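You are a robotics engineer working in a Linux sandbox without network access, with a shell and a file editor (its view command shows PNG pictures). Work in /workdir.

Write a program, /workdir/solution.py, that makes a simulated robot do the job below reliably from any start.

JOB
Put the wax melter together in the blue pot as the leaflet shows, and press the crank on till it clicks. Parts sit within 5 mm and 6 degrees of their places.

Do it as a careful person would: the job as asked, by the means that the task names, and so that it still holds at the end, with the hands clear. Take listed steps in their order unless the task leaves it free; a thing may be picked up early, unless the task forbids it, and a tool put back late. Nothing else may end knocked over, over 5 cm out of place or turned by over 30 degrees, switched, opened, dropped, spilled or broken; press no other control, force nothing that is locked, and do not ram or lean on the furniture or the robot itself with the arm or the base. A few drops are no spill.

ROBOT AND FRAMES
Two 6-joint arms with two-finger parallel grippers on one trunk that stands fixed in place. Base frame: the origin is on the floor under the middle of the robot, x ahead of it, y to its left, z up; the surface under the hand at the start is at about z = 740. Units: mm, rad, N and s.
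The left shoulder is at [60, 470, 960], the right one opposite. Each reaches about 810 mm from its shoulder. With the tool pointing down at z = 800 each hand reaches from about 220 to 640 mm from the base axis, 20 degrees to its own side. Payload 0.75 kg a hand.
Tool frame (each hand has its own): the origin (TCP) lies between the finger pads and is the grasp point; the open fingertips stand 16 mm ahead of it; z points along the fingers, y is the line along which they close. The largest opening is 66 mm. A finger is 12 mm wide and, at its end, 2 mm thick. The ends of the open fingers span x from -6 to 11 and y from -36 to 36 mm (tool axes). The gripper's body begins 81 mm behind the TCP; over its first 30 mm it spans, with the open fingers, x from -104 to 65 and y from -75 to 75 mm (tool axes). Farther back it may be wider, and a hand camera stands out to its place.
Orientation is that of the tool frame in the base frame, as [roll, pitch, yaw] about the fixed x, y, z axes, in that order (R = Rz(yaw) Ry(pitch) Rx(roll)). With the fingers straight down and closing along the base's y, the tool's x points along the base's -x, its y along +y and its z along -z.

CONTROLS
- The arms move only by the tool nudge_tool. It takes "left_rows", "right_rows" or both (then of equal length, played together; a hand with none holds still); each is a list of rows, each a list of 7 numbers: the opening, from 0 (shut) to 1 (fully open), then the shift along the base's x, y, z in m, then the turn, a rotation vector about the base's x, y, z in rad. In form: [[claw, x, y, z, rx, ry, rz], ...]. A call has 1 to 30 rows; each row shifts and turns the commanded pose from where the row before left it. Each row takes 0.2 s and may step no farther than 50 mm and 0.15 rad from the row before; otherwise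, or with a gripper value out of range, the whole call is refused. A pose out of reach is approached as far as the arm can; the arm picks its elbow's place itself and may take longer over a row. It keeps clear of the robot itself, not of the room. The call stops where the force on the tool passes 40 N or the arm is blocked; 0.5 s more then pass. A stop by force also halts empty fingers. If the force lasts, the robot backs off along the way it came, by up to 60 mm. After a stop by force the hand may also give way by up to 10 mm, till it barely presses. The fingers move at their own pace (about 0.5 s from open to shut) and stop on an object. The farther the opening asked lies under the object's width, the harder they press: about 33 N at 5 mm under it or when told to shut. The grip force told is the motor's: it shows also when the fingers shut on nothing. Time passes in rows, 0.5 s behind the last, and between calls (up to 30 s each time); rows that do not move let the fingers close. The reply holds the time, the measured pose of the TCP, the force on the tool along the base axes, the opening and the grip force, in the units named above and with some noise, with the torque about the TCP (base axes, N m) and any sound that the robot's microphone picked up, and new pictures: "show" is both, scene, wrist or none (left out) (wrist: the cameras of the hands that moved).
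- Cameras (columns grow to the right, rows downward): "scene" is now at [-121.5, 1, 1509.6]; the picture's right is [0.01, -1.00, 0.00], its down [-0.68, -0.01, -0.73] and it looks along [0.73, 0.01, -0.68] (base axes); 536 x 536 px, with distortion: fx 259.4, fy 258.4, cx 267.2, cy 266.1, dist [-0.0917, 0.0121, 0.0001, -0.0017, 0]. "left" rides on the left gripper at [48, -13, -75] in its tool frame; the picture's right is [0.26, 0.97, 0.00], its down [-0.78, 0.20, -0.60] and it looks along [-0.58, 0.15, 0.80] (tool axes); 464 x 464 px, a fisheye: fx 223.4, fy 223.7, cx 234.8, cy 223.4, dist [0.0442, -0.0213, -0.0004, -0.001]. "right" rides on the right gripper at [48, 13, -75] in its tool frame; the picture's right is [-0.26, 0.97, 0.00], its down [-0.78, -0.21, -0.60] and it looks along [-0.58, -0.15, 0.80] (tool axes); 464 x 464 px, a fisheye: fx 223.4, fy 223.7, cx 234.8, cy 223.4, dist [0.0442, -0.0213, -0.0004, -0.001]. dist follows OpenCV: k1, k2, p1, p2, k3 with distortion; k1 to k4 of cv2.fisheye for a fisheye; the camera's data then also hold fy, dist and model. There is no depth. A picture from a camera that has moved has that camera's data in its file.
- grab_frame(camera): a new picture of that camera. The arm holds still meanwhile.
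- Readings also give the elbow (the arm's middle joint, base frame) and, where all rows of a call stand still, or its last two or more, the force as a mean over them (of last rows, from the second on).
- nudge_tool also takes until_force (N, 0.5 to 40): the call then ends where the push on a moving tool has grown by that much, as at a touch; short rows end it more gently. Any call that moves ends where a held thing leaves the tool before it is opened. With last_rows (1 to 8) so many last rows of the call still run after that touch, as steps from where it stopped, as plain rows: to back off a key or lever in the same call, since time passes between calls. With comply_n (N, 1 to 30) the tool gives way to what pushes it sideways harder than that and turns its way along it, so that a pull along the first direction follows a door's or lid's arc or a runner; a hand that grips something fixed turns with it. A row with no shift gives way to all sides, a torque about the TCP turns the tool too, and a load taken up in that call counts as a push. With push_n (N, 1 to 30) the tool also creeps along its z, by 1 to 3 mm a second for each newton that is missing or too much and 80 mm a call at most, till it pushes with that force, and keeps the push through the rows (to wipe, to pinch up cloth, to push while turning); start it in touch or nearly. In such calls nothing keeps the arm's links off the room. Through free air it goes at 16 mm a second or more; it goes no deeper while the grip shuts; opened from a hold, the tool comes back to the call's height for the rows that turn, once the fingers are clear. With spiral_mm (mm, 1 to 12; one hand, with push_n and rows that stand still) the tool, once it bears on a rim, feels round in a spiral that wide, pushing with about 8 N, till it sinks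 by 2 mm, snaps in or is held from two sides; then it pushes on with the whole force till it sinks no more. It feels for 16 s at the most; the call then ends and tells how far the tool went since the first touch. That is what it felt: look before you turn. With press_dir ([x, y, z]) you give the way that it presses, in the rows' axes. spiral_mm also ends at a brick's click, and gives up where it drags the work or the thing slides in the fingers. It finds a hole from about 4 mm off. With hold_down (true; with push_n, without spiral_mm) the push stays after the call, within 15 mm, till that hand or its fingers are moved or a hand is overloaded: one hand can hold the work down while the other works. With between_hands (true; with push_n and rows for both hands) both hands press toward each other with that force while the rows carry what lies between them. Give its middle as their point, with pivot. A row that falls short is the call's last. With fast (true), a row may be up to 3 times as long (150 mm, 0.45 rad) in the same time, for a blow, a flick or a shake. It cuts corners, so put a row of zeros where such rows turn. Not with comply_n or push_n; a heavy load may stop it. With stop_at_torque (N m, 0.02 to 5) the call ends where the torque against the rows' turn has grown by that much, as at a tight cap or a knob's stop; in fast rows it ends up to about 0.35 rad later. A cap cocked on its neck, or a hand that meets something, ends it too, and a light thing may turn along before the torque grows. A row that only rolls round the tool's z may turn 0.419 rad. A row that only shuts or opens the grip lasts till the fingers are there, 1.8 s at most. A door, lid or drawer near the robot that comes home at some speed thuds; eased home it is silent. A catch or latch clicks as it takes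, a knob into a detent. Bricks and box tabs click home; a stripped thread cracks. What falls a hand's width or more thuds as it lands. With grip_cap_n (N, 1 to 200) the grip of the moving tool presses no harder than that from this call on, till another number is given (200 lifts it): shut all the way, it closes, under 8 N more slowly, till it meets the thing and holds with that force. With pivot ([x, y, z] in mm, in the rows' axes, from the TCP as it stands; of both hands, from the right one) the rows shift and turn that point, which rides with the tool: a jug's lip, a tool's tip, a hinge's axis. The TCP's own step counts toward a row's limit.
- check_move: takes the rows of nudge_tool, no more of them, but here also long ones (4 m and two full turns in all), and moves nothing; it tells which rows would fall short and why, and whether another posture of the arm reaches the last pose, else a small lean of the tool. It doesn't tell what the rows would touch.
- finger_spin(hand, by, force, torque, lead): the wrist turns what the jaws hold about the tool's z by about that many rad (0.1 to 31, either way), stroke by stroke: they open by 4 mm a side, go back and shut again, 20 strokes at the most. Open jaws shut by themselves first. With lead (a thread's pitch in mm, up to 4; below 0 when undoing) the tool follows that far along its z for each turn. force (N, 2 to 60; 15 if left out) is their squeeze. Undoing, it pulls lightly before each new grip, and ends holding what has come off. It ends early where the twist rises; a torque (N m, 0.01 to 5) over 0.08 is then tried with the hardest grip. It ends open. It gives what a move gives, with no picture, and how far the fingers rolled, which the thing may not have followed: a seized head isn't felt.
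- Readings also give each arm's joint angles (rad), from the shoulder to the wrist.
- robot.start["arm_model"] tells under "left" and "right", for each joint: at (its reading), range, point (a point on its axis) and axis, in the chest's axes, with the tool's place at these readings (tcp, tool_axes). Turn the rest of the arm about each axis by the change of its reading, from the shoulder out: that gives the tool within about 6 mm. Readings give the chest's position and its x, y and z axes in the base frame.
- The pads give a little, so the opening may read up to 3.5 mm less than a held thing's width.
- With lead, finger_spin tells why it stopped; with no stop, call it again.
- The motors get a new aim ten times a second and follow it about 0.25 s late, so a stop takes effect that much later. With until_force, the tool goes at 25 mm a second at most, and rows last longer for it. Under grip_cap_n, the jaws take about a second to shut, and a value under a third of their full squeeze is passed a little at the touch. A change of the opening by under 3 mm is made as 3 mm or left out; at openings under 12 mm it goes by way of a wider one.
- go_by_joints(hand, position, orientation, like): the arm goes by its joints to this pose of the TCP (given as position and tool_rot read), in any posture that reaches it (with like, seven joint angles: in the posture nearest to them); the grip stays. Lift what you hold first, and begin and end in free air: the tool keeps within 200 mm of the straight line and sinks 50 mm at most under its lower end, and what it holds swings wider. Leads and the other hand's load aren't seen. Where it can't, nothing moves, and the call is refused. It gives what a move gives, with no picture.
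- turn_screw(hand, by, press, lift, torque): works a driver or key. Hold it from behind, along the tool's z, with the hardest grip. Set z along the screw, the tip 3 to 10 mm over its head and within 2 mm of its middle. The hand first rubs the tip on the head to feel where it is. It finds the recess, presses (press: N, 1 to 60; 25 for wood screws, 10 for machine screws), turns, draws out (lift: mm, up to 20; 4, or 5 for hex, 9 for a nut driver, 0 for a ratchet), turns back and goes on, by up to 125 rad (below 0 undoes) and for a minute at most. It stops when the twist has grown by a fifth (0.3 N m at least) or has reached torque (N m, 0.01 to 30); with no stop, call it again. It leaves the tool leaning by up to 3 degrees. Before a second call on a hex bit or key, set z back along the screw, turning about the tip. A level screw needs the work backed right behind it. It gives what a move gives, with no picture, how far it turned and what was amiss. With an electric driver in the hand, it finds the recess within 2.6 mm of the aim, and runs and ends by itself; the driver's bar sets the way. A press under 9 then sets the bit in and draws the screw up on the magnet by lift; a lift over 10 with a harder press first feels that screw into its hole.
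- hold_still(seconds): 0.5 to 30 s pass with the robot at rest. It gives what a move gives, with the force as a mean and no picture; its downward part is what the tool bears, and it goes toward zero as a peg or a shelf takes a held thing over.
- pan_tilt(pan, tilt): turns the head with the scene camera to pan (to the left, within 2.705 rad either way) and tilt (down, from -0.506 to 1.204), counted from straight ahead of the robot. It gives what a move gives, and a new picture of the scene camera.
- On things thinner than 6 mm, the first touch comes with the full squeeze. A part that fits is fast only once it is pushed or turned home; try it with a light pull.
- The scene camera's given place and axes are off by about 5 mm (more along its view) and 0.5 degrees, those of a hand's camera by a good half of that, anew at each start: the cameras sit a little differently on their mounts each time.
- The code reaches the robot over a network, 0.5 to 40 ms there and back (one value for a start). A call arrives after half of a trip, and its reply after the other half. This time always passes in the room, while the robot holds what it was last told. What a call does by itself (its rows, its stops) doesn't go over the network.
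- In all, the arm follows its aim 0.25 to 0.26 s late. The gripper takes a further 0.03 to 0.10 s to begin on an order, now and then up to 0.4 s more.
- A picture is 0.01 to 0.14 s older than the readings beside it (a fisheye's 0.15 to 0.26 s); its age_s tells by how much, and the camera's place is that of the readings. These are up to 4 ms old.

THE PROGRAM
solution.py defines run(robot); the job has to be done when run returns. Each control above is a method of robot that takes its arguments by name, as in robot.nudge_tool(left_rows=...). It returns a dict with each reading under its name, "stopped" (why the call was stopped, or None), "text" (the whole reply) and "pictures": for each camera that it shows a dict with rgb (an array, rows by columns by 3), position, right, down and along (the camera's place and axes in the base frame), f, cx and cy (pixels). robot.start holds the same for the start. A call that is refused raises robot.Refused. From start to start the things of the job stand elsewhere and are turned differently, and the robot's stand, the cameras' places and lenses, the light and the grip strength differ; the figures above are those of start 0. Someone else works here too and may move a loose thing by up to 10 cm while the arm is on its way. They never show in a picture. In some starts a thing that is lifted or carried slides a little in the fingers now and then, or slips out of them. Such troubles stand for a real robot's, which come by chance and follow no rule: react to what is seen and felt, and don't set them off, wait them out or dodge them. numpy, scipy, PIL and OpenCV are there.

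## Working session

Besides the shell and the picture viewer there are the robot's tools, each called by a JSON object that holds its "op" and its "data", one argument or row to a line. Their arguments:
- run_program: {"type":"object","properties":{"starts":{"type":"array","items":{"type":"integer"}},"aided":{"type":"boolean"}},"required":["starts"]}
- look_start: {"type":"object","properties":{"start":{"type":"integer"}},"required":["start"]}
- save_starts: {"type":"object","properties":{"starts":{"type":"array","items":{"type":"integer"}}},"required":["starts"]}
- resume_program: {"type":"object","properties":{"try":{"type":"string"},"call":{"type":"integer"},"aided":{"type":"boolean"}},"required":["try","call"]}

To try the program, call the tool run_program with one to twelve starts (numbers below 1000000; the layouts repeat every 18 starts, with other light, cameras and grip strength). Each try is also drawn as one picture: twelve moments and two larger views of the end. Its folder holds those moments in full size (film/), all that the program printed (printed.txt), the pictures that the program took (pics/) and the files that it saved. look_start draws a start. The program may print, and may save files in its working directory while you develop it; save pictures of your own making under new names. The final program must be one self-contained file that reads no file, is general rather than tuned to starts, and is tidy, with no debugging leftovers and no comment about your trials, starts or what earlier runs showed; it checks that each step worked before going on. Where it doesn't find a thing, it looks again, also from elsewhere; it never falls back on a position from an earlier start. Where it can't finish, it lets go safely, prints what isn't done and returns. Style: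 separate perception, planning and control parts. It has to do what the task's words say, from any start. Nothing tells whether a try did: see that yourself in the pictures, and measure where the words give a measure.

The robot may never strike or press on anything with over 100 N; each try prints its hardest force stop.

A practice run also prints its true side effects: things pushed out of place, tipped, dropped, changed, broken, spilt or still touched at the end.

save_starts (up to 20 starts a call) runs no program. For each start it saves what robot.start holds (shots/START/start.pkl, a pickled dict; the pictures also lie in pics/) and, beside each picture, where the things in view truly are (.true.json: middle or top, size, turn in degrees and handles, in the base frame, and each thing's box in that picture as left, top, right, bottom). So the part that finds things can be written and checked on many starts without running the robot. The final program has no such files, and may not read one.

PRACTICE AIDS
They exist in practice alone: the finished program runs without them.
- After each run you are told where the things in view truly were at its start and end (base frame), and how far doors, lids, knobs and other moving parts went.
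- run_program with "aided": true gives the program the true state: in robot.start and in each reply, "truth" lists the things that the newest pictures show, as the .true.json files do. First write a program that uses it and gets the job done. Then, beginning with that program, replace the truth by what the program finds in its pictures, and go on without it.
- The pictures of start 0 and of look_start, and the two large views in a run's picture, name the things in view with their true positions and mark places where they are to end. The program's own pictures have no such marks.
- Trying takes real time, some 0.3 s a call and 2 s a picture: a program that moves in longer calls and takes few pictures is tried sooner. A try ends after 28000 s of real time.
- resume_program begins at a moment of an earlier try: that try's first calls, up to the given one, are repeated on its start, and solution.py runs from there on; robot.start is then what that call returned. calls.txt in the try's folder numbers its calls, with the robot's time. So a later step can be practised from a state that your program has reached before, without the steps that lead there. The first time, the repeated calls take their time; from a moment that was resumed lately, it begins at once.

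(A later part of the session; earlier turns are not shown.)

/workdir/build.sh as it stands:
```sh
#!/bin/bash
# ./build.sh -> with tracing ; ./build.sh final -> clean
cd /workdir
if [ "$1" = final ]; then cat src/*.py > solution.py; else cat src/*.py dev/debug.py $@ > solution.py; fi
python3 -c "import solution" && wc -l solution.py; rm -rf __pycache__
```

```bash
cd /workdir && ./build.sh && wc -l src/*.py dev/debug.py solution.py && cat src/h_job.py
```

```text
1945 solution.py
   157 src/a_geometry.py
   133 src/b_solids.py
    94 src/c_shapes.py
   314 src/d_vision.py
   264 src/e_search.py
   220 src/f_planning.py
   187 src/g_control.py
   480 src/h_job.py
    10 src/z_run.py
    86 dev/debug.py
  1945 solution.py
  3890 total
# =============================================================================
# The job
# =============================================================================

# Pan and tilt of the head for an overview, and those to try next.
HEAD_AIMS = ((0, 0.92), (0, 0.7), (0.3, 0.92), (-0.3, 0.92))
# Roll, lean, height and shift along x of the views that calibrate an arm.
CALIBRATION_VIEWS = ((0, -15, 1020, 0), (0, -30, 950, -40), (70, -25, 960, 0), (140, -30, 970, 40),
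                     (80, 0, 940, 0), (0, 15, 940, 90), (-80, 0, 940, 0), (-140, -30, 970, -40),
                     (-70, -25, 960, 40))
# The tray on which each part is sought first.
TRAY_PARTS = {"left": ("wax pot", "trivet", "strainer", "stopper"),
              "right": ("lid", "stirrer", "thermometer", "crank")}
# Shifts and turns of the aim for a part that will not go in.
PROBES = [(0, 0, 0), (0, 0, 0), (2, 1, 1.5), (-2, -1, -1.5), (-1, 2, -1), (1, -2, 1)]
SEEN = 0.35  # the least likeness of a thing that is there


class Job:
    def __init__(self, robot):
        self.robot = robot
        self.arms = {hand: Arm(robot, hand) for hand in SIDE}
        self.things, self.trays = {}, []
        self.built, self.lost = ["pot"], set()
        self.snags = collections.Counter()
        self.active = self.taken_from = self.home = None

    def everything(self, *but):
        return [thing for thing in [*self.things.values(), *self.trays] if thing.name not in but]

    def stack(self):
        return [self.things[name] for name in self.built]

    def held(self, arm):
        return next((thing for thing in self.things.values() if thing.holder == arm.hand), None)

    def lose(self, name, message):
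        self.lost.add(name)
        raise Trouble(f"the {name} {message}")

    # ---- moving about

    def travel(self, arm, pose):
        """Go up, over whatever stands in the way, and down to a pose."""
        z = Obstacles(self.everything()).clear_height(arm.tool, pose, self.held(arm))
        if arm.tool[2, 3] < z - 6:
            arm.slide(at_height(arm.tool, z), 20)
        arm.swing(at_height(pose, max(z, pose[2, 3])), 0.09 if self.held(arm) else 0.12)
        if pose[2, 3] < z - 6:
            arm.slide(pose)

    def park(self, arm):
        pose = tool_pose((330, 470 * SIDE[arm.hand], 1080), 0)
        if length(arm.miss(pose, PAD)) > 40:
            self.travel(arm, pose) if self.things else arm.swing(pose)

    def withdraw(self):
        for arm in self.arms.values():
            self.park(arm)

    def use(self, hand):
        for arm in self.arms.values():
            if arm.hand != hand:
                self.park(arm)
        self.active = self.arms[hand]
        return self.active

    # ---- looking

    def views_over(self, arm, pose):
        """Two views from above a pose, with the hand turned as it is there."""
        views, obstacles = [], Obstacles(self.everything())
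        spots = [displaced(pose, np.pad(s * 36 * unit(pose[:2, 1]), (0, 4))) for s in (-1, 1)]
        z = obstacles.clear_height(*spots) + 8
        for spot in sorted(spots, key=lambda spot: length(arm.miss(spot, PAD))):
            self.travel(arm, at_height(spot, z))
            arm.grip(FULL_OPENING)
            views.append(arm.look())
        return views

    def views_toward(self, target, hand=None):
        """Two wide views of a place."""
        hand = hand or min(SIDE, key=lambda hand: length(target - SHOULDER[hand]))
        arm, views = self.use(hand), []
        for roll, lean in ((-45, -10), (40, 0)):
            self.travel(arm, viewpoint(arm.errors, target, roll * DEG, lean * DEG, 965))
            arm.grip(FULL_OPENING)
            views.append(arm.look())
        return views

    def overview(self):
        self.withdraw()
        for pan, tilt in HEAD_AIMS:
            view = View(self.robot.pan_tilt(pan=pan, tilt=tilt)["pictures"]["scene"])
            self.trays, pot = find_trays(view), find_pot(view)
            if pot and len(self.trays) == 2:
                self.things["pot"] = pot
                return
        raise Trouble("the pot and the two trays were not found")

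    def calibrate(self, hand, tray):
        """Learn an arm's errors from views round its tray, and find the things there and the pot."""
        arm, views = self.use(hand), []
        for roll, lean, z, ahead in CALIBRATION_VIEWS:
            arm.swing(viewpoint(arm.errors, tray.position + (ahead, 0, 6), roll * DEG, lean * DEG, z))
            views.append(arm.look())
        calibrate_mount(views)
        tray.put(tray.pose, loose((10, 10, 0.2), (0.1, 0.1, 2)))
        fit(views, [tray], [arm.errors.joints, tray.play], (), (30, 20, 10, 6, 4), by_tint=True)
        fit(views, [tray], arm.errors.unknowns() + [tray.play], (), (4, 3), fingers=True)
        for name in TRAY_PARTS[hand]:
            if not self.search(views[:8:2], name, np.append(tray.position[:2], TRAY_Z)):
                self.lost.add(name)
        place = self.things["pot"].position
        views += self.views_toward(place + (0, 0, 60), hand)
        self.things["pot"] = seek(views[-2:], "pot", [shift(z=TABLE_Z)], place, 110, self.everything("pot"))[1]
        things = [tray] + [self.things[name] for name in ("pot", *TRAY_PARTS[hand]) if name not in self.lost]
        for thing in things[1:]:
            level = is_lying(thing.pose) or thing.name in STALKED
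            z = TABLE_Z if thing.name == "pot" else TRAY_Z
            loosen(thing, thing.pose if level else at_height(upright(thing.pose), z), 8, 0.2, 0.1)
        unknowns = arm.errors.unknowns() + [thing.play for thing in things] + [view.wobble for view in views]
        fit(views, things, unknowns, (), (4, 3, 2), fingers=True)
        if all(self.things.get(name) in things for name in STALKED):
            self.things["block"] = find_block(views, *map(self.things.get, STALKED), self.everything())
            things.append(self.things["block"])
        return things

    def survey(self):
        """Find all things, and turn both arms' maps about the shoulders till they agree on the pot."""
        self.overview()
        maps = [self.calibrate(hand, tray) for hand, tray in zip(SIDE, self.trays)]
        left, right = (things[1].position for things in maps)
        if length(right - left) < 30:
            tangents = [SIDE[hand] * np.cross((0, 0, 1), right - SHOULDER[hand])[:2] for hand in SIDE]
            for hand, things, angle in zip(SIDE, maps, np.linalg.solve(np.transpose(tangents), (right - left)[:2])):
                self.arms[hand].errors.joints.value[0] -= SIDE[hand] * angle
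                for thing in things:
                    thing.put(shift(*SHOULDER[hand]) @ turn_z(angle) @ shift(*-SHOULDER[hand]) @ thing.pose)

    def search(self, views, name, place, radius=140):
        """Seek a loose part round a place, and at its height; tells whether it was found."""
        others = self.everything(name)
        postures = [raised(posture, place[2]) for posture in POSTURES[name]]
        score, thing = seek(views, name, postures, place, radius, others)
        if place[2] == TRAY_Z > floor_at(self.trays, thing.position):
            thing.put(raised(thing.pose, TABLE_Z - TRAY_Z))
            score = track(views, thing, others)
        if score > SEEN:
            self.things[name] = thing
            self.lost.discard(name)
            if name == "thermometer":
                read_dial(views, thing)
        return score > SEEN

    def find_part(self, name):
        """Seek a part where it was last, on the trays, round the pot and on the lid."""
        things = [self.things.get(name), *self.trays, self.things["pot"]]
        places = [(np.append(thing.position[:2], TRAY_Z), 140) for thing in things if thing]
        if "lid" in self.built:
            places.append((apply(self.things["lid"].pose, (0, 0, LID_TOP)), 50))
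        for place, radius in places:
            if self.search(self.views_toward(place), name, place, radius):
                return
        raise Trouble(f"the {name} is nowhere to be seen")

    def find_stack(self):
        """Find the pot, with all that is in it, after it has been moved."""
        top = self.things[[name for name in self.built if name in BULKY][-1]]
        views = self.views_toward(np.append(top.position[:2], TABLE_Z + 60))
        score, found = seek(views, top.name, [shift(z=seat_height(top.name))], top.position, 120,
                            self.everything(*self.built))
        if score < SEEN:
            raise Trouble("the pot is nowhere to be seen")
        self.move_stack(found.pose @ inverse(top.pose))
        if top.name == "wax pot":
            pot = self.things["pot"]
            turns = [spun(pot.pose, angle) for angle in np.arange(0, 360, 2) * DEG]
            self.move_stack(best_pose(views, Thing("pot", pot.pose), turns, self.everything("pot")) @ inverse(pot.pose))
        self.lost.discard("pot")
        self.measure_stack(views)

    def move_stack(self, move):
        for thing in self.stack():
            thing.put(move @ thing.pose)

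    def measure_stack(self, views):
        track_stack(views, self.stack(), map(seat_height, self.built), self.everything())
        if max(likeness(views, thing, self.everything()) for thing in self.stack() if thing.name in BULKY) < SEEN:
            self.lose("pot", "is no longer where it was")

    def measure_held(self, arm, thing):
        view = arm.look()
        if track_held(view, thing, self.everything()) < SEEN / 2:
            raise Trouble(f"the {thing.name} does not lie right in the fingers")
        if thing.name == "thermometer":
            read_dial([view], thing)
        return view

    # ---- handling

    def way_in(self, name, turn=0.0):
        """The poses that a part passes on its way in, and last its seat."""
        pot = self.things["pot"].pose
        yaw = yaw_of(pot)
        if name == "lid":
            yaw = bearing(apply(pot, (POST_X, 0, 120)) - apply(self.things["wax pot"].pose, (0, 0, 95)))
        elif name == "thermometer":
            yaw += wrapped(yaw_of(self.things["lid"].pose) - yaw) / 2
        return [shift(*apply(self.things[base].pose, point)) @ turn_z(yaw + turn) for base, point in FITTINGS[name]]

    def twist(self, name, pose):
        """How far a part at a pose is turned from its place."""
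        if name in ANY_TURN:
            return 0.0
        return wrapped(yaw_of(pose) - yaw_of(self.way_in(name)[-1]), SYMMETRY[name] or 2 * math.pi)

    def plan(self, thing, goals, holds, lifts=(50, 50)):
        """The better of the two arms' ways to bring a thing to one of the goals, or None."""
        obstacles = Obstacles(self.everything(thing.name))
        best = min((plan_transfer(arm.errors, thing, goals, holds, lifts, obstacles)
                    for arm in self.arms.values()), key=lambda plan: plan.cost)
        return best if best.hand else None

    def arm_for(self, plan, thing):
        if not plan:
            raise Trouble(f"no arm can move the {thing.name} to its place")
        return self.use(plan.hand)

    def pick(self, arm, thing, plan):
        """Look at a thing from near by, and close the fingers on it."""
        views, before = self.views_over(arm, thing.pose @ plan.grasp), thing.pose
        if thing.name in self.built:
            self.measure_stack(views)
        elif track(views, thing, self.everything()) < SEEN:
            self.lose(thing.name, "is no longer where it was")
        if thing.name == "thermometer":
            read_dial(views, thing)
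        if length(difference(before, thing.pose)[3:]) > 0.3:
            raise Trouble(f"the {thing.name} has turned")
        pose = raised(thing.pose @ plan.grasp, min(1.5 * self.snags[thing.name], 2.5))
        arm.grip(plan.opening)
        arm.slide(at_height(pose, arm.tool[2, 3]))
        arm.slide(raised(pose, 14), 10)
        arm.settle(pose, PAD, 1.2)
        arm.grip(0)
        if arm.opening > plan.width + 1.5:
            self.snags[thing.name] += 1
            raise Trouble(f"the fingers have met more than the {thing.name}'s hold")
        if arm.opening < max(plan.width - 3.5, 0.8):
            raise Trouble(f"the fingers have not closed on the {thing.name}")
        self.taken_from = thing.pose
        thing.put(inverse(arm.tool) @ thing.pose, holder=arm.hand)

    def lower(self, arm, thing, way):
        """Lower a held thing through a list of its poses; tells whether it has come to the last."""
        foot, grasp = thing.position, inverse(thing.pose)
        if not all(arm.enter(gate @ grasp, foot) for gate in way[:-1]):
            return False
        return arm.sink(raised(way[-1] @ grasp, -3), foot) < (10 if thing.name in PRESSES else 7)

    def let_go(self, arm):
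        thing = self.held(arm)
        if thing:
            thing.put(arm.tool @ thing.pose)
        arm.back_off(arm.opening + 14)

    def set_down(self, arm, thing, pose):
        way = [at_height(pose, TRAY_Z + BLOCK_HEIGHT), pose] if thing.name in STALKED else [pose]
        self.travel(arm, raised(way[0] @ inverse(thing.pose), 14))
        self.lower(arm, thing, way)
        self.let_go(arm)

    def recover(self):
        """After trouble, put back what is held and bring the hands up."""
        for arm in self.arms.values():
            thing = self.held(arm)
            if thing and thing.name not in self.built and arm.still_holds():
                with contextlib.suppress(Trouble):
                    self.set_down(arm, thing, self.taken_from)
            if self.held(arm):
                self.let_go(arm)
                self.account_for(thing)
            elif arm.claw == 0:
                self.let_go(arm)

    def account_for(self, thing):
        """Note where to look first for a thing that has left the fingers on its way."""
        if thing.name in self.built:
            self.lost.add("pot")
        elif length((thing.position - self.way_in(thing.name)[-1][:3, 3])[:2]) < 15:
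            self.built.append(thing.name)
        else:
            self.lost.add(thing.name)

    # ---- the steps

    def draw_pot_near(self):
        pot = self.things["pot"]
        spot = work_spot(pot, self.trays)
        for _ in range(3):
            if length((pot.position - spot)[:2]) < 22:
                return
            plan = self.plan(pot, [pose_of(spot, pot.pose[:3, :3])], HOLDS["pot"])
            arm = self.arm_for(plan, pot)
            self.pick(arm, pot, plan)
            if self.home is None:
                self.home = self.taken_from[:3, 3]
            pose = shift(*(spot - self.taken_from[:3, 3])[:2], 2) @ arm.tool
            arm.slide(pose, 10, free=False)
            arm.slide(shift(*arm.miss(pose, PAD)[:2]) @ pose, 30, free=False)
            self.let_go(arm)
            self.find_stack()
        raise Trouble("the pot does not follow the hand")

    def return_pot(self):
        """Slide the pot back, between both hands, to where it stood."""
        pot = self.things["pot"]
        for _ in range(3):
            way = (self.home - pot.position) * (1, 1, 0)
            if length(way) < 25 or way[0] < 10:
                return
            obstacles = Obstacles(self.everything()), Obstacles(self.everything(*self.built))
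            poses = {arm: plan_shove(arm.errors, pot, way, *obstacles) for arm in self.arms.values()}
            self.withdraw()
            for arm, pose in poses.items():
                self.travel(arm, pose @ shift(z=-110))
                arm.grip(0)
                arm.slide(pose @ shift(z=-25), 10)
                arm.settle(pose, PAD, 1.5)
            shove(poses, way + 2 * SHOVE_GAP * unit(way))
            for arm in poses:
                arm.back_off(0, -110 * arm.tool[:3, 2] - SHOVE_GAP * unit(arm.tool[:3, 2] * (1, 1, 0)))
            self.move_stack(shift(*way))
            self.find_stack()

    def move(self, thing, plan):
        """Put a loose part down in another place or posture."""
        arm = self.arm_for(plan, thing)
        self.pick(arm, thing, plan)
        arm.slide(raised(arm.tool, 40), 10)
        self.travel(arm, raised(plan.goal @ inverse(thing.pose), 30))
        self.measure_held(arm, thing)
        self.set_down(arm, thing, plan.goal)

    def stand_up(self, name):
        """Stand a lying part on a tray; if no arm can do that as it lies, first lay it another way."""
        for _ in range(4):
            thing, holds = self.things[name], LYING_HOLDS[name]
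            if not is_lying(thing.pose):
                return
            spots = free_spots(self.trays, Obstacles(self.everything(name)), thing.position)
            standing, *lying = (placings(thing, raised(posture, TRAY_Z), spots) for posture in POSTURES[name])
            plan = self.plan(thing, standing, holds)
            if plan:
                return self.move(thing, plan)
            handy = [pose for poses in lying for pose in poses[:16] if self.plan(Thing(name, pose), standing[:16], holds)]
            self.move(thing, self.plan(thing, handy, holds))
            self.find_part(name)
        raise Trouble(f"the {name} does not stand")

    def put_in(self, name):
        thing, way = self.things[name], self.way_in(name)
        turns = AROUND if name in ANY_TURN else np.arange(0, 6, SYMMETRY[name] or 7)
        plan = self.plan(thing, [way[-1] @ turn_z(turn) for turn in turns], HOLDS[name],
                         (40, way[0][2, 3] - way[-1][2, 3] + 12))
        arm = self.arm_for(plan, thing)
        turn = yaw_of(plan.goal) - yaw_of(way[-1])
        if name in WIDE:
            views = self.views_over(arm, plan.goal @ plan.grasp)
            self.measure_stack(views)
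            if name == "lid":
                track_lean(views, self.things["stirrer"], self.everything(), (0, 0, 8), 0.6, 4)
        self.pick(arm, thing, plan)
        arm.slide(raised(arm.tool, 36), 9)
        for x, y, degrees in PROBES:
            self.travel(arm, raised(self.way_in(name, turn)[0] @ inverse(thing.pose), 18))
            view = self.measure_held(arm, thing)
            if name not in WIDE:
                self.measure_stack([view])
            elif has_strayed(View(self.robot.grab_frame(camera="scene")["pictures"]["scene"]), self.things["pot"]):
                self.lose("pot", "has been moved")
            if self.lower(arm, thing, [shift(x, y) @ pose for pose in self.way_in(name, turn + degrees * DEG)]):
                self.built.append(name)
                return self.let_go(arm)
        raise Trouble(f"the {name} does not go in")

    def check(self, name):
        """Make sure that a part is in its place; returns how far it is turned there, and how far it leans."""
        thing, arm = self.things[name], self.active
        thing.put(shift(*self.way_in(name)[-1][:3, 3]) @ turn_z(yaw_of(thing.pose)))
        for look in (lambda: self.views_over(arm, pose_of(thing.position, arm.tool[:3, :3])),
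                     lambda: self.views_toward(apply(thing.pose, thing.middle), arm.hand)):
            views = look()
            self.measure_stack(views)
            track(views, thing, self.everything(), 1, 20)
            off = length(thing.position - self.way_in(name)[-1][:3, 3])
            if name == "stopper":
                track_lean(views, thing, self.everything(), thing.middle, 4.5, 28)
            if off < 5 and likeness(views, thing, self.everything()) > 0.8 * SEEN:
                if name == "thermometer":
                    read_dial(views, thing)
                return self.twist(name, thing.pose), tilt_of(thing.pose)
        self.built.remove(name)
        self.lose(name, "does not sit in its place")

    def untwist(self, name):
        """Take hold of a part in its seat and turn it the right way."""
        thing = self.things[name]
        plan = self.plan(thing, [spun(thing.pose, -self.twist(name, thing.pose))], HOLDS[name])
        arm = self.arm_for(plan, thing)
        self.pick(arm, thing, plan)
        self.measure_held(arm, thing)
        for _ in range(2):
            pose = arm.tool @ thing.pose
            arm.creep(spun(pose, -self.twist(name, pose)) @ inverse(thing.pose), PAD, free=False)
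        self.let_go(arm)

    def press_home(self, name):
        """Press on the top of a part with the tips of the shut fingers."""
        thing, (height, forces) = self.things[name], PRESSES[name]
        thing.put(shift(*self.way_in(name)[-1][:3, 3]) @ turn_z(yaw_of(thing.pose)))
        plan = self.plan(thing, [thing.pose], holds_at(0, [(0, 0, height + 5)], AROUND), (20, 20))
        arm = self.arm_for(plan, thing)
        self.measure_stack(self.views_over(arm, thing.pose @ plan.grasp))
        pose = thing.pose @ plan.grasp
        corner = FINGERTIP - (np.clip(50 * pose[2, 0], -4, 4), 0, 0)
        pose = shift(*apply(thing.pose, (0, 0, height)) - apply(pose, corner)) @ pose
        arm.grip(0)
        arm.slide(at_height(pose, arm.tool[2, 3]))
        arm.settle(raised(pose, 7), corner)
        for depth in (0, 5):
            arm.creep(raised(pose, -depth), corner, free=False)
        arm.press(corner, forces)
        arm.back_off(0)

    def install(self, name):
        if name not in self.built:
            if name == "trivet":
                self.draw_pot_near()
            if name in self.lost:
                self.find_part(name)
            if name in LYING_HOLDS:
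                self.stand_up(name)
            for arm in self.arms.values():
                arm.clicked = False
            self.put_in(name)
        for rounds in range(7):
            twist, lean = self.check(name)
            if abs(twist) > 2.5 * DEG and name != "lid" and rounds < 3:
                self.untwist(name)
            elif name == "stopper" and (rounds == 0 or lean > 8 * DEG):
                self.press_home(name)
            elif name == "crank" and not any(arm.clicked for arm in self.arms.values()):
                self.press_home(name)
            else:
                return
        raise Trouble(f"the {name} does not go home")

    def persist(self, step, *arguments):
        """Do a step, starting it again after trouble."""
        for tries_left in range(5, -1, -1):
            try:
                if "pot" in self.lost:
                    self.find_stack()
                return step(*arguments)
            except Trouble as trouble:
                print("Trouble:", trouble)
                self.recover()
                if not tries_left:
                    raise

    def work(self):
        self.survey()
        for name in FITTINGS:
            self.persist(self.install, name)
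        if self.home is not None:
            self.persist(self.return_pot)
```

{"op": "run_program", "data": {
  "starts": [20,24,26,27,29,34,35,37,39,41],
  "aided": true
}}

```text
start 20: the program ran to its end; ended at 841 s after 491 calls; force stops 0; side effects: none; picture: runs/011_start20/film.png
truly, at the start (base frame, mm): water pot middle [502.0, -67.0, 807.0], turned -179.0 degrees; trivet middle [377.0, 224.0, 751.0], turned -95.0 degrees; wax pot middle [520.0, 275.0, 791.0], turned -95.0 degrees; stirrer middle [344.0, -265.0, 820.0], turned -90.0 degrees; melter lid middle [483.0, -276.0, 766.0], turned -90.0 degrees; wax strainer middle [532.0, 160.0, 760.0], turned -95.0 degrees; stopper middle [372.0, 335.0, 755.0], turned -95.0 degrees; dial thermometer middle [343.0, -356.0, 784.0], turned -90.0 degrees; crank middle [506.0, -394.0, 753.0], turned -41.0 degrees; pot tray middle [449.0, 245.0, 746.0], turned -95.0 degrees; stirrer block middle [343.0, -295.0, 760.0], turned -90.0 degrees; lid tray middle [438.0, -311.0, 746.0], turned -90.0 degrees; melter leaflet middle [765.0, -18.0, 873.0], turned -82.0 degrees
truly, at the end (base frame, mm): water pot middle [500.0, -69.0, 807.0], turned 170.0 degrees; trivet middle [503.0, -60.0, 752.0], turned -10.0 degrees; wax pot middle [502.0, -58.0, 807.0], turned -175.0 degrees; stirrer middle [502.0, -58.0, 835.0], turned -10.0 degrees; melter lid middle [500.0, -78.0, 871.0], turned 171.0 degrees; wax strainer middle [537.0, -65.0, 855.0], turned -82.0 degrees; stopper middle [537.0, -64.0, 874.0], turned 99.0 degrees; dial thermometer middle [464.0, -53.0, 848.0], turned 172.0 degrees; crank middle [507.0, -32.0, 914.0], turned 169.0 degrees; stirrer block middle [341.0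, -297.0, 760.0], turned -90.0 degrees; lid tray middle [438.0, -311.0, 746.0], turned -90.0 degrees; pot tray middle [449.0, 245.0, 746.0], turned -95.0 degrees
448 ! ['heard: snap']
491 clock 840.6 cpu 96 wall 978

start 24: the program ran to its end; ended at 781 s after 492 calls; force stops 0; side effects: none; picture: runs/011_start24/film.png
truly, at the start (base frame, mm): water pot middle [505.0, -27.0, 807.0], turned 2.0 degrees; trivet middle [397.0, 203.0, 751.0], turned -89.0 degrees; wax pot middle [534.0, 270.0, 791.0], turned -89.0 degrees; stirrer middle [342.0, -286.0, 820.0], turned -84.0 degrees; melter lid middle [481.0, -282.0, 766.0], turned -84.0 degrees; wax strainer middle [597.0, 153.0, 760.0], turned -10.0 degrees; stopper middle [380.0, 313.0, 755.0], turned -89.0 degrees; dial thermometer middle [352.0, -377.0, 784.0], turned -84.0 degrees; crank middle [507.0, -390.0, 762.0], turned -84.0 degrees; stirrer block middle [345.0, -316.0, 760.0], turned -84.0 degrees; pot tray middle [466.0, 233.0, 746.0], turned -89.0 degrees; lid tray middle [441.0, -321.0, 746.0], turned -84.0 degrees
truly, at the end (base frame, mm): water pot middle [502.0, -26.0, 807.0], turned 8.0 degrees; trivet middle [504.0, -37.0, 752.0], turned 8.0 degrees; wax pot middle [504.0, -37.0, 807.0], turned -79.0 degrees; stirrer middle [505.0, -38.0, 835.0], turned 7.0 degrees; melter lid middle [503.0, -19.0, 870.0], turned 8.0 degrees; wax strainer middle [471.0, -42.0, 855.0], turned 20.0 degrees; stopper middle [472.0, -41.0, 874.0], turned -60.0 degrees; dial thermometer middle [544.0, -32.0, 848.0], turned 7.0 degrees; crank middle [509.0, -65.0, 914.0], turned 8.0 degrees; stirrer block middle [345.0, -317.0, 760.0], turned -84.0 degrees; lid tray middle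 [441.0, -321.0, 746.0], turned -84.0 degrees; pot tray middle [467.0, 233.0, 746.0], turned -89.0 degrees
450 ! ['heard: snap']
492 clock 780.7 cpu 78 wall 923

start 26: the program ran to its end; ended at 740 s after 464 calls; force stops 0; side effects: none; picture: runs/011_start26/film.png
truly, at the start (base frame, mm): water pot middle [559.0, -75.0, 807.0], turned -85.0 degrees; trivet middle [438.0, 166.0, 751.0], turned -85.0 degrees; wax pot middle [569.0, 243.0, 791.0], turned -85.0 degrees; stirrer middle [388.0, -327.0, 820.0], turned -88.0 degrees; melter lid middle [527.0, -334.0, 766.0], turned -88.0 degrees; wax strainer middle [582.0, 111.0, 760.0], turned 128.0 degrees; stopper middle [413.0, 275.0, 755.0], turned -85.0 degrees; dial thermometer middle [391.0, -418.0, 784.0], turned -88.0 degrees; crank middle [545.0, -443.0, 762.0], turned -88.0 degrees; stirrer block middle [389.0, -357.0, 760.0], turned -88.0 degrees; pot tray middle [505.0, 201.0, 746.0], turned -85.0 degrees; lid tray middle [484.0, -370.0, 746.0], turned -88.0 degrees
truly, at the end (base frame, mm): water pot middle [560.0, -81.0, 807.0], turned -99.0 degrees; wax pot middle [550.0, -80.0, 807.0], turned 176.0 degrees; stirrer middle [549.0, -80.0, 835.0], turned -100.0 degrees; melter lid middle [569.0, -82.0, 870.0], turned -98.0 degrees; wax strainer middle [555.0, -46.0, 855.0], turned 74.0 degrees; stopper middle [556.0, -45.0, 874.0], turned -3.0 degrees; dial thermometer middle [545.0, -117.0, 848.0], turned -97.0 degrees; crank middle [523.0, -74.0, 914.0], turned -101.0 degrees; stirrer block middle [389.0, -358.0, 760.0], turned -88.0 degrees; lid tray middle [484.0, -370.0, 746.0], turned -88.0 degrees
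162 lowered wax pot False off 0.7,-2.5,5.8,-0.6,-0.2,0.1
209 lowered stirrer False off 1.0,2.3,4.3,0.6,-0.3,0.1
422 ! ['heard: snap']
464 clock 739.7 cpu 71 wall 871

start 27: the program ran to its end; ended at 1436 s after 1044 calls; force stops 1, the hardest at 40 N; side effects: none; picture: runs/011_start27/film.png
truly, at the start (base frame, mm): water pot middle [553.0, -33.0, 807.0], turned -178.0 degrees; trivet middle [436.0, 210.0, 751.0], turned -91.0 degrees; wax pot middle [576.0, 272.0, 791.0], turned -91.0 degrees; stirrer middle [403.0, -265.0, 820.0], turned -90.0 degrees; melter lid middle [542.0, -275.0, 766.0], turned -90.0 degrees; wax strainer middle [596.0, 158.0, 760.0], turned -91.0 degrees; stopper middle [423.0, 321.0, 755.0], turned -91.0 degrees; dial thermometer middle [404.0, -356.0, 784.0], turned -90.0 degrees; crank middle [571.0, -384.0, 753.0], turned -116.0 degrees; pot tray middle [507.0, 237.0, 746.0], turned -91.0 degrees; stirrer block middle [403.0, -295.0, 760.0], turned -90.0 degrees; lid tray middle [498.0, -310.0, 746.0], turned -90.0 degrees
truly, at the end (base frame, mm): water pot middle [396.0, -28.0, 807.0], turned -178.0 degrees; wax pot middle [398.0, -17.0, 807.0], turned -180.0 degrees; stirrer middle [398.0, -17.0, 835.0], turned -177.0 degrees; melter lid middle [398.0, -36.0, 870.0], turned 180.0 degrees; wax strainer middle [434.0, -17.0, 855.0], turned -103.0 degrees; stopper middle [435.0, -19.0, 878.0], turned -118.0 degrees; dial thermometer middle [403.0, -356.0, 784.0], turned -89.0 degrees; crank middle [571.0, -384.0, 753.0], turned -116.0 degrees; stirrer block middle [402.0, -295.0, 760.0], turned -89.0 degrees; lid tray middle [498.0, -310.0, 746.0], turned -90.0 degrees; pot tray middle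 [507.0, 237.0, 746.0], turned -91.0 degrees
285 ! ['stopped in row 3 (left hand): the force on the tool passed its limit at 40 N (the readings are from after the stop); the commanded pose is now the measured one']
285 Trouble: a move was stopped: stopped in row 3 (left hand): the force on the tool passed its limit at 40 N (the readings are from after the stop); the commanded pose is now the measured one
461 Trouble: the stopper does not go home
610 Trouble: the stopper does not go home
753 Trouble: the stopper does not go home
898 Trouble: the stopper does not go home
1040 Trouble: the stopper does not go home
1043 Stopped, as the stopper does not go home. Not put in: thermometer, crank
1044 clock 1435.6 cpu 152 wall 1670

start 29: the program ran to its end; ended at 849 s after 523 calls; force stops 0; side effects: none; picture: runs/011_start29/film.png
truly, at the start (base frame, mm): water pot middle [554.0, -4.0, 807.0], turned 110.0 degrees; trivet middle [437.0, 246.0, 751.0], turned -91.0 degrees; wax pot middle [576.0, 307.0, 791.0], turned -91.0 degrees; stirrer middle [386.0, -310.0, 820.0], turned -82.0 degrees; melter lid middle [525.0, -301.0, 766.0], turned -82.0 degrees; wax strainer middle [578.0, 173.0, 760.0], turned 75.0 degrees; stopper middle [424.0, 356.0, 755.0], turned -91.0 degrees; dial thermometer middle [398.0, -400.0, 784.0], turned -83.0 degrees; crank middle [584.0, -391.0, 753.0], turned 31.0 degrees; stirrer block middle [390.0, -339.0, 760.0], turned -82.0 degrees; lid tray middle [486.0, -342.0, 746.0], turned -82.0 degrees; pot tray middle [507.0, 273.0, 746.0], turned -91.0 degrees
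truly, at the end (base frame, mm): water pot middle [537.0, -4.0, 807.0], turned 112.0 degrees; wax pot middle [548.0, 0.0, 807.0], turned -178.0 degrees; melter lid middle [531.0, -7.0, 870.0], turned 111.0 degrees; wax strainer middle [561.0, -32.0, 855.0], turned 73.0 degrees; stopper middle [560.0, -31.0, 874.0], turned -147.0 degrees; dial thermometer middle [535.0, 36.0, 848.0], turned 113.0 degrees; crank middle [573.0, 12.0, 914.0], turned 115.0 degrees; stirrer block middle [389.0, -339.0, 760.0], turned -82.0 degrees; lid tray middle [486.0, -342.0, 746.0], turned -82.0 degrees; pot tray middle [507.0, 273.0, 746.0], turned -91.0 degrees
269 Trouble: the fingers have met more than the stopper's hold
292 ! ['stopped in row 2 (left hand): the held thing left the tool; the commanded pose is now the measured one']
292 Trouble: a move was stopped: stopped in row 2 (left hand): the held thing left the tool; the commanded pose is now the measured one
350 lowered thermometer False off 2.0,1.5,61.1,-0.0,-0.4,-0.0
483 ! ['heard: snap']
523 clock 848.7 cpu 83 wall 992

start 34: the program ran to its end; ended at 746 s after 464 calls; force stops 0; side effects: none; picture: runs/011_start34/film.png
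truly, at the start (base frame, mm): water pot middle [463.0, -92.0, 807.0], turned -83.0 degrees; trivet middle [328.0, 142.0, 751.0], turned -90.0 degrees; wax pot middle [466.0, 206.0, 791.0], turned -90.0 degrees; stirrer middle [299.0, -363.0, 820.0], turned -94.0 degrees; melter lid middle [437.0, -383.0, 766.0], turned -94.0 degrees; wax strainer middle [438.0, 76.0, 760.0], turned -66.0 degrees; stopper middle [313.0, 252.0, 755.0], turned -90.0 degrees; dial thermometer middle [293.0, -454.0, 784.0], turned -94.0 degrees; crank middle [444.0, -494.0, 762.0], turned -94.0 degrees; pot tray middle [398.0, 170.0, 746.0], turned -90.0 degrees; lid tray middle [391.0, -415.0, 746.0], turned -94.0 degrees; stirrer block middle [297.0, -393.0, 760.0], turned -94.0 degrees; melter leaflet middle [705.0, -88.0, 873.0], turned -91.0 degrees
truly, at the end (base frame, mm): water pot middle [467.0, -97.0, 807.0], turned -81.0 degrees; trivet middle [457.0, -98.0, 752.0], turned -81.0 degrees; wax pot middle [456.0, -99.0, 807.0], turned -148.0 degrees; stirrer middle [456.0, -99.0, 835.0], turned -78.0 degrees; melter lid middle [475.0, -95.0, 870.0], turned -80.0 degrees; wax strainer middle [450.0, -65.0, 855.0], turned -102.0 degrees; stopper middle [450.0, -65.0, 874.0], turned -126.0 degrees; dial thermometer middle [463.0, -137.0, 848.0], turned -79.0 degrees; crank middle [429.0, -103.0, 914.0], turned -81.0 degrees; stirrer block middle [296.0, -393.0, 760.0], turned -94.0 degrees; lid tray middle [391.0, -415.0, 746.0], turned -94.0 degrees
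404 ! ['heard: snap']
464 clock 745.8 cpu 85 wall 884

start 35: the program ran to its end; ended at 692 s after 428 calls; force stops 0; side effects: none; picture: runs/011_start35/film.png
truly, at the start (base frame, mm): water pot middle [448.0, -57.0, 807.0], turned -76.0 degrees; trivet middle [328.0, 192.0, 751.0], turned -90.0 degrees; wax pot middle [466.0, 256.0, 791.0], turned -90.0 degrees; stirrer middle [294.0, -317.0, 820.0], turned -90.0 degrees; melter lid middle [433.0, -327.0, 766.0], turned -90.0 degrees; wax strainer middle [525.0, 123.0, 760.0], turned 15.0 degrees; stopper middle [313.0, 302.0, 755.0], turned -90.0 degrees; dial thermometer middle [294.0, -408.0, 784.0], turned -90.0 degrees; crank middle [447.0, -437.0, 762.0], turned -90.0 degrees; stirrer block middle [294.0, -347.0, 760.0], turned -90.0 degrees; pot tray middle [398.0, 220.0, 746.0], turned -90.0 degrees; lid tray middle [389.0, -362.0, 746.0], turned -90.0 degrees; melter leaflet middle [734.0, -48.0, 873.0], turned -87.0 degrees
truly, at the end (base frame, mm): water pot middle [446.0, -63.0, 807.0], turned -82.0 degrees; wax pot middle [436.0, -65.0, 807.0], turned -127.0 degrees; melter lid middle [455.0, -61.0, 870.0], turned -81.0 degrees; wax strainer middle [432.0, -31.0, 855.0], turned 22.0 degrees; stopper middle [432.0, -32.0, 874.0], turned -128.0 degrees; dial thermometer middle [442.0, -102.0, 848.0], turned -81.0 degrees; crank middle [409.0, -67.0, 914.0], turned -83.0 degrees; stirrer block middle [293.0, -348.0, 760.0], turned -90.0 degrees; lid tray middle [389.0, -362.0, 746.0], turned -90.0 degrees; pot tray middle [398.0, 220.0, 746.0], turned -90.0 degrees
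362 ! ['heard: snap']
428 clock 692.0 cpu 79 wall 841

start 37: the program ran to its end; ended at 684 s after 409 calls; force stops 0; side effects: none; picture: runs/011_start37/film.png
truly, at the start (base frame, mm): water pot middle [460.0, -23.0, 807.0], turned -129.0 degrees; trivet middle [328.0, 242.0, 751.0], turned -90.0 degrees; wax pot middle [466.0, 306.0, 791.0], turned -90.0 degrees; stirrer middle [289.0, -264.0, 820.0], turned -92.0 degrees; melter lid middle [427.0, -280.0, 766.0], turned -92.0 degrees; wax strainer middle [479.0, 177.0, 760.0], turned -166.0 degrees; stopper middle [313.0, 352.0, 755.0], turned -90.0 degrees; dial thermometer middle [285.0, -355.0, 784.0], turned -92.0 degrees; crank middle [437.0, -391.0, 762.0], turned -92.0 degrees; stirrer block middle [287.0, -294.0, 760.0], turned -92.0 degrees; pot tray middle [398.0, 270.0, 746.0], turned -90.0 degrees; lid tray middle [382.0, -313.0, 746.0], turned -92.0 degrees
truly, at the end (base frame, mm): water pot middle [460.0, -24.0, 807.0], turned -132.0 degrees; wax pot middle [452.0, -17.0, 807.0], turned -128.0 degrees; melter lid middle [466.0, -29.0, 870.0], turned -131.0 degrees; wax strainer middle [475.0, 9.0, 855.0], turned 107.0 degrees; stopper middle [476.0, 9.0, 874.0], turned 161.0 degrees; dial thermometer middle [426.0, -46.0, 848.0], turned -130.0 degrees; crank middle [432.0, 2.0, 914.0], turned -132.0 degrees; stirrer block middle [287.0, -295.0, 760.0], turned -92.0 degrees; lid tray middle [382.0, -313.0, 746.0], turned -92.0 degrees; pot tray middle [398.0, 270.0, 746.0], turned -90.0 degrees
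369 ! ['heard: snap']
409 clock 683.6 cpu 69 wall 798

start 39: the program ran to its end; ended at 801 s after 480 calls; force stops 0; side effects: none; picture: runs/011_start39/film.png
truly, at the start (base frame, mm): water pot middle [478.0, -15.0, 807.0], turned 67.0 degrees; trivet middle [370.0, 259.0, 751.0], turned -96.0 degrees; wax pot middle [513.0, 309.0, 791.0], turned -96.0 degrees; stirrer middle [343.0, -265.0, 820.0], turned -93.0 degrees; melter lid middle [481.0, -282.0, 766.0], turned -93.0 degrees; wax strainer middle [488.0, 199.0, 760.0], turned 138.0 degrees; stopper middle [366.0, 370.0, 755.0], turned -96.0 degrees; dial thermometer middle [339.0, -356.0, 784.0], turned -93.0 degrees; crank middle [465.0, -377.0, 753.0], turned -130.0 degrees; stirrer block middle [342.0, -295.0, 760.0], turned -93.0 degrees; lid tray middle [436.0, -315.0, 746.0], turned -93.0 degrees; pot tray middle [442.0, 280.0, 746.0], turned -96.0 degrees
truly, at the end (base frame, mm): water pot middle [437.0, -62.0, 807.0], turned 60.0 degrees; wax pot middle [448.0, -68.0, 807.0], turned -132.0 degrees; melter lid middle [433.0, -59.0, 871.0], turned 60.0 degrees; wax strainer middle [433.0, -97.0, 855.0], turned 40.0 degrees; stopper middle [434.0, -97.0, 874.0], turned 166.0 degrees; dial thermometer middle [468.0, -35.0, 848.0], turned 60.0 degrees; crank middle [473.0, -81.0, 914.0], turned 61.0 degrees; stirrer block middle [342.0, -295.0, 760.0], turned -93.0 degrees; lid tray middle [436.0, -315.0, 746.0], turned -93.0 degrees; pot tray middle [442.0, 280.0, 746.0], turned -96.0 degrees
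127 ! ['stopped in row 6 (left hand): the held thing left the tool; the commanded pose is now the measured one']
127 Trouble: a move was stopped: stopped in row 6 (left hand): the held thing left the tool; the commanded pose is now the measured one
440 ! ['heard: snap']
480 clock 801.3 cpu 85 wall 922

start 41: the program ran to its end; ended at 821 s after 483 calls; force stops 0; side effects: none; picture: runs/011_start41/film.png
truly, at the start (base frame, mm): water pot middle [497.0, -23.0, 807.0], turned 89.0 degrees; trivet middle [374.0, 243.0, 751.0], turned -101.0 degrees; wax pot middle [522.0, 280.0, 791.0], turned -101.0 degrees; stirrer middle [344.0, -262.0, 820.0], turned -93.0 degrees; melter lid middle [482.0, -278.0, 766.0], turned -93.0 degrees; wax strainer middle [522.0, 164.0, 760.0], turned -101.0 degrees; stopper middle [380.0, 354.0, 755.0], turned -101.0 degrees; dial thermometer middle [340.0, -353.0, 784.0], turned -93.0 degrees; crank middle [465.0, -389.0, 753.0], turned 157.0 degrees; stirrer block middle [342.0, -292.0, 760.0], turned -93.0 degrees; lid tray middle [437.0, -311.0, 746.0], turned -93.0 degrees; pot tray middle [448.0, 258.0, 746.0], turned -101.0 degrees
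truly, at the end (base frame, mm): water pot middle [500.0, -24.0, 807.0], turned 90.0 degrees; wax pot middle [512.0, -25.0, 807.0], turned -125.0 degrees; stirrer middle [512.0, -24.0, 835.0], turned -89.0 degrees; melter lid middle [493.0, -24.0, 870.0], turned 90.0 degrees; wax strainer middle [512.0, -57.0, 855.0], turned -168.0 degrees; stopper middle [513.0, -56.0, 874.0], turned -166.0 degrees; dial thermometer middle [512.0, 15.0, 848.0], turned 90.0 degrees; crank middle [539.0, -23.0, 914.0], turned 92.0 degrees; stirrer block middle [341.0, -294.0, 760.0], turned -93.0 degrees; lid tray middle [437.0, -311.0, 746.0], turned -93.0 degrees; pot tray middle [448.0, 258.0, 746.0], turned -101.0 degrees
201 ! ['stopped in row 6 (right hand): the held thing left the tool; the commanded pose is now the measured one']
201 Trouble: a move was stopped: stopped in row 6 (right hand): the held thing left the tool; the commanded pose is now the measured one
442 ! ['heard: snap']
483 clock 820.5 cpu 84 wall 957
```

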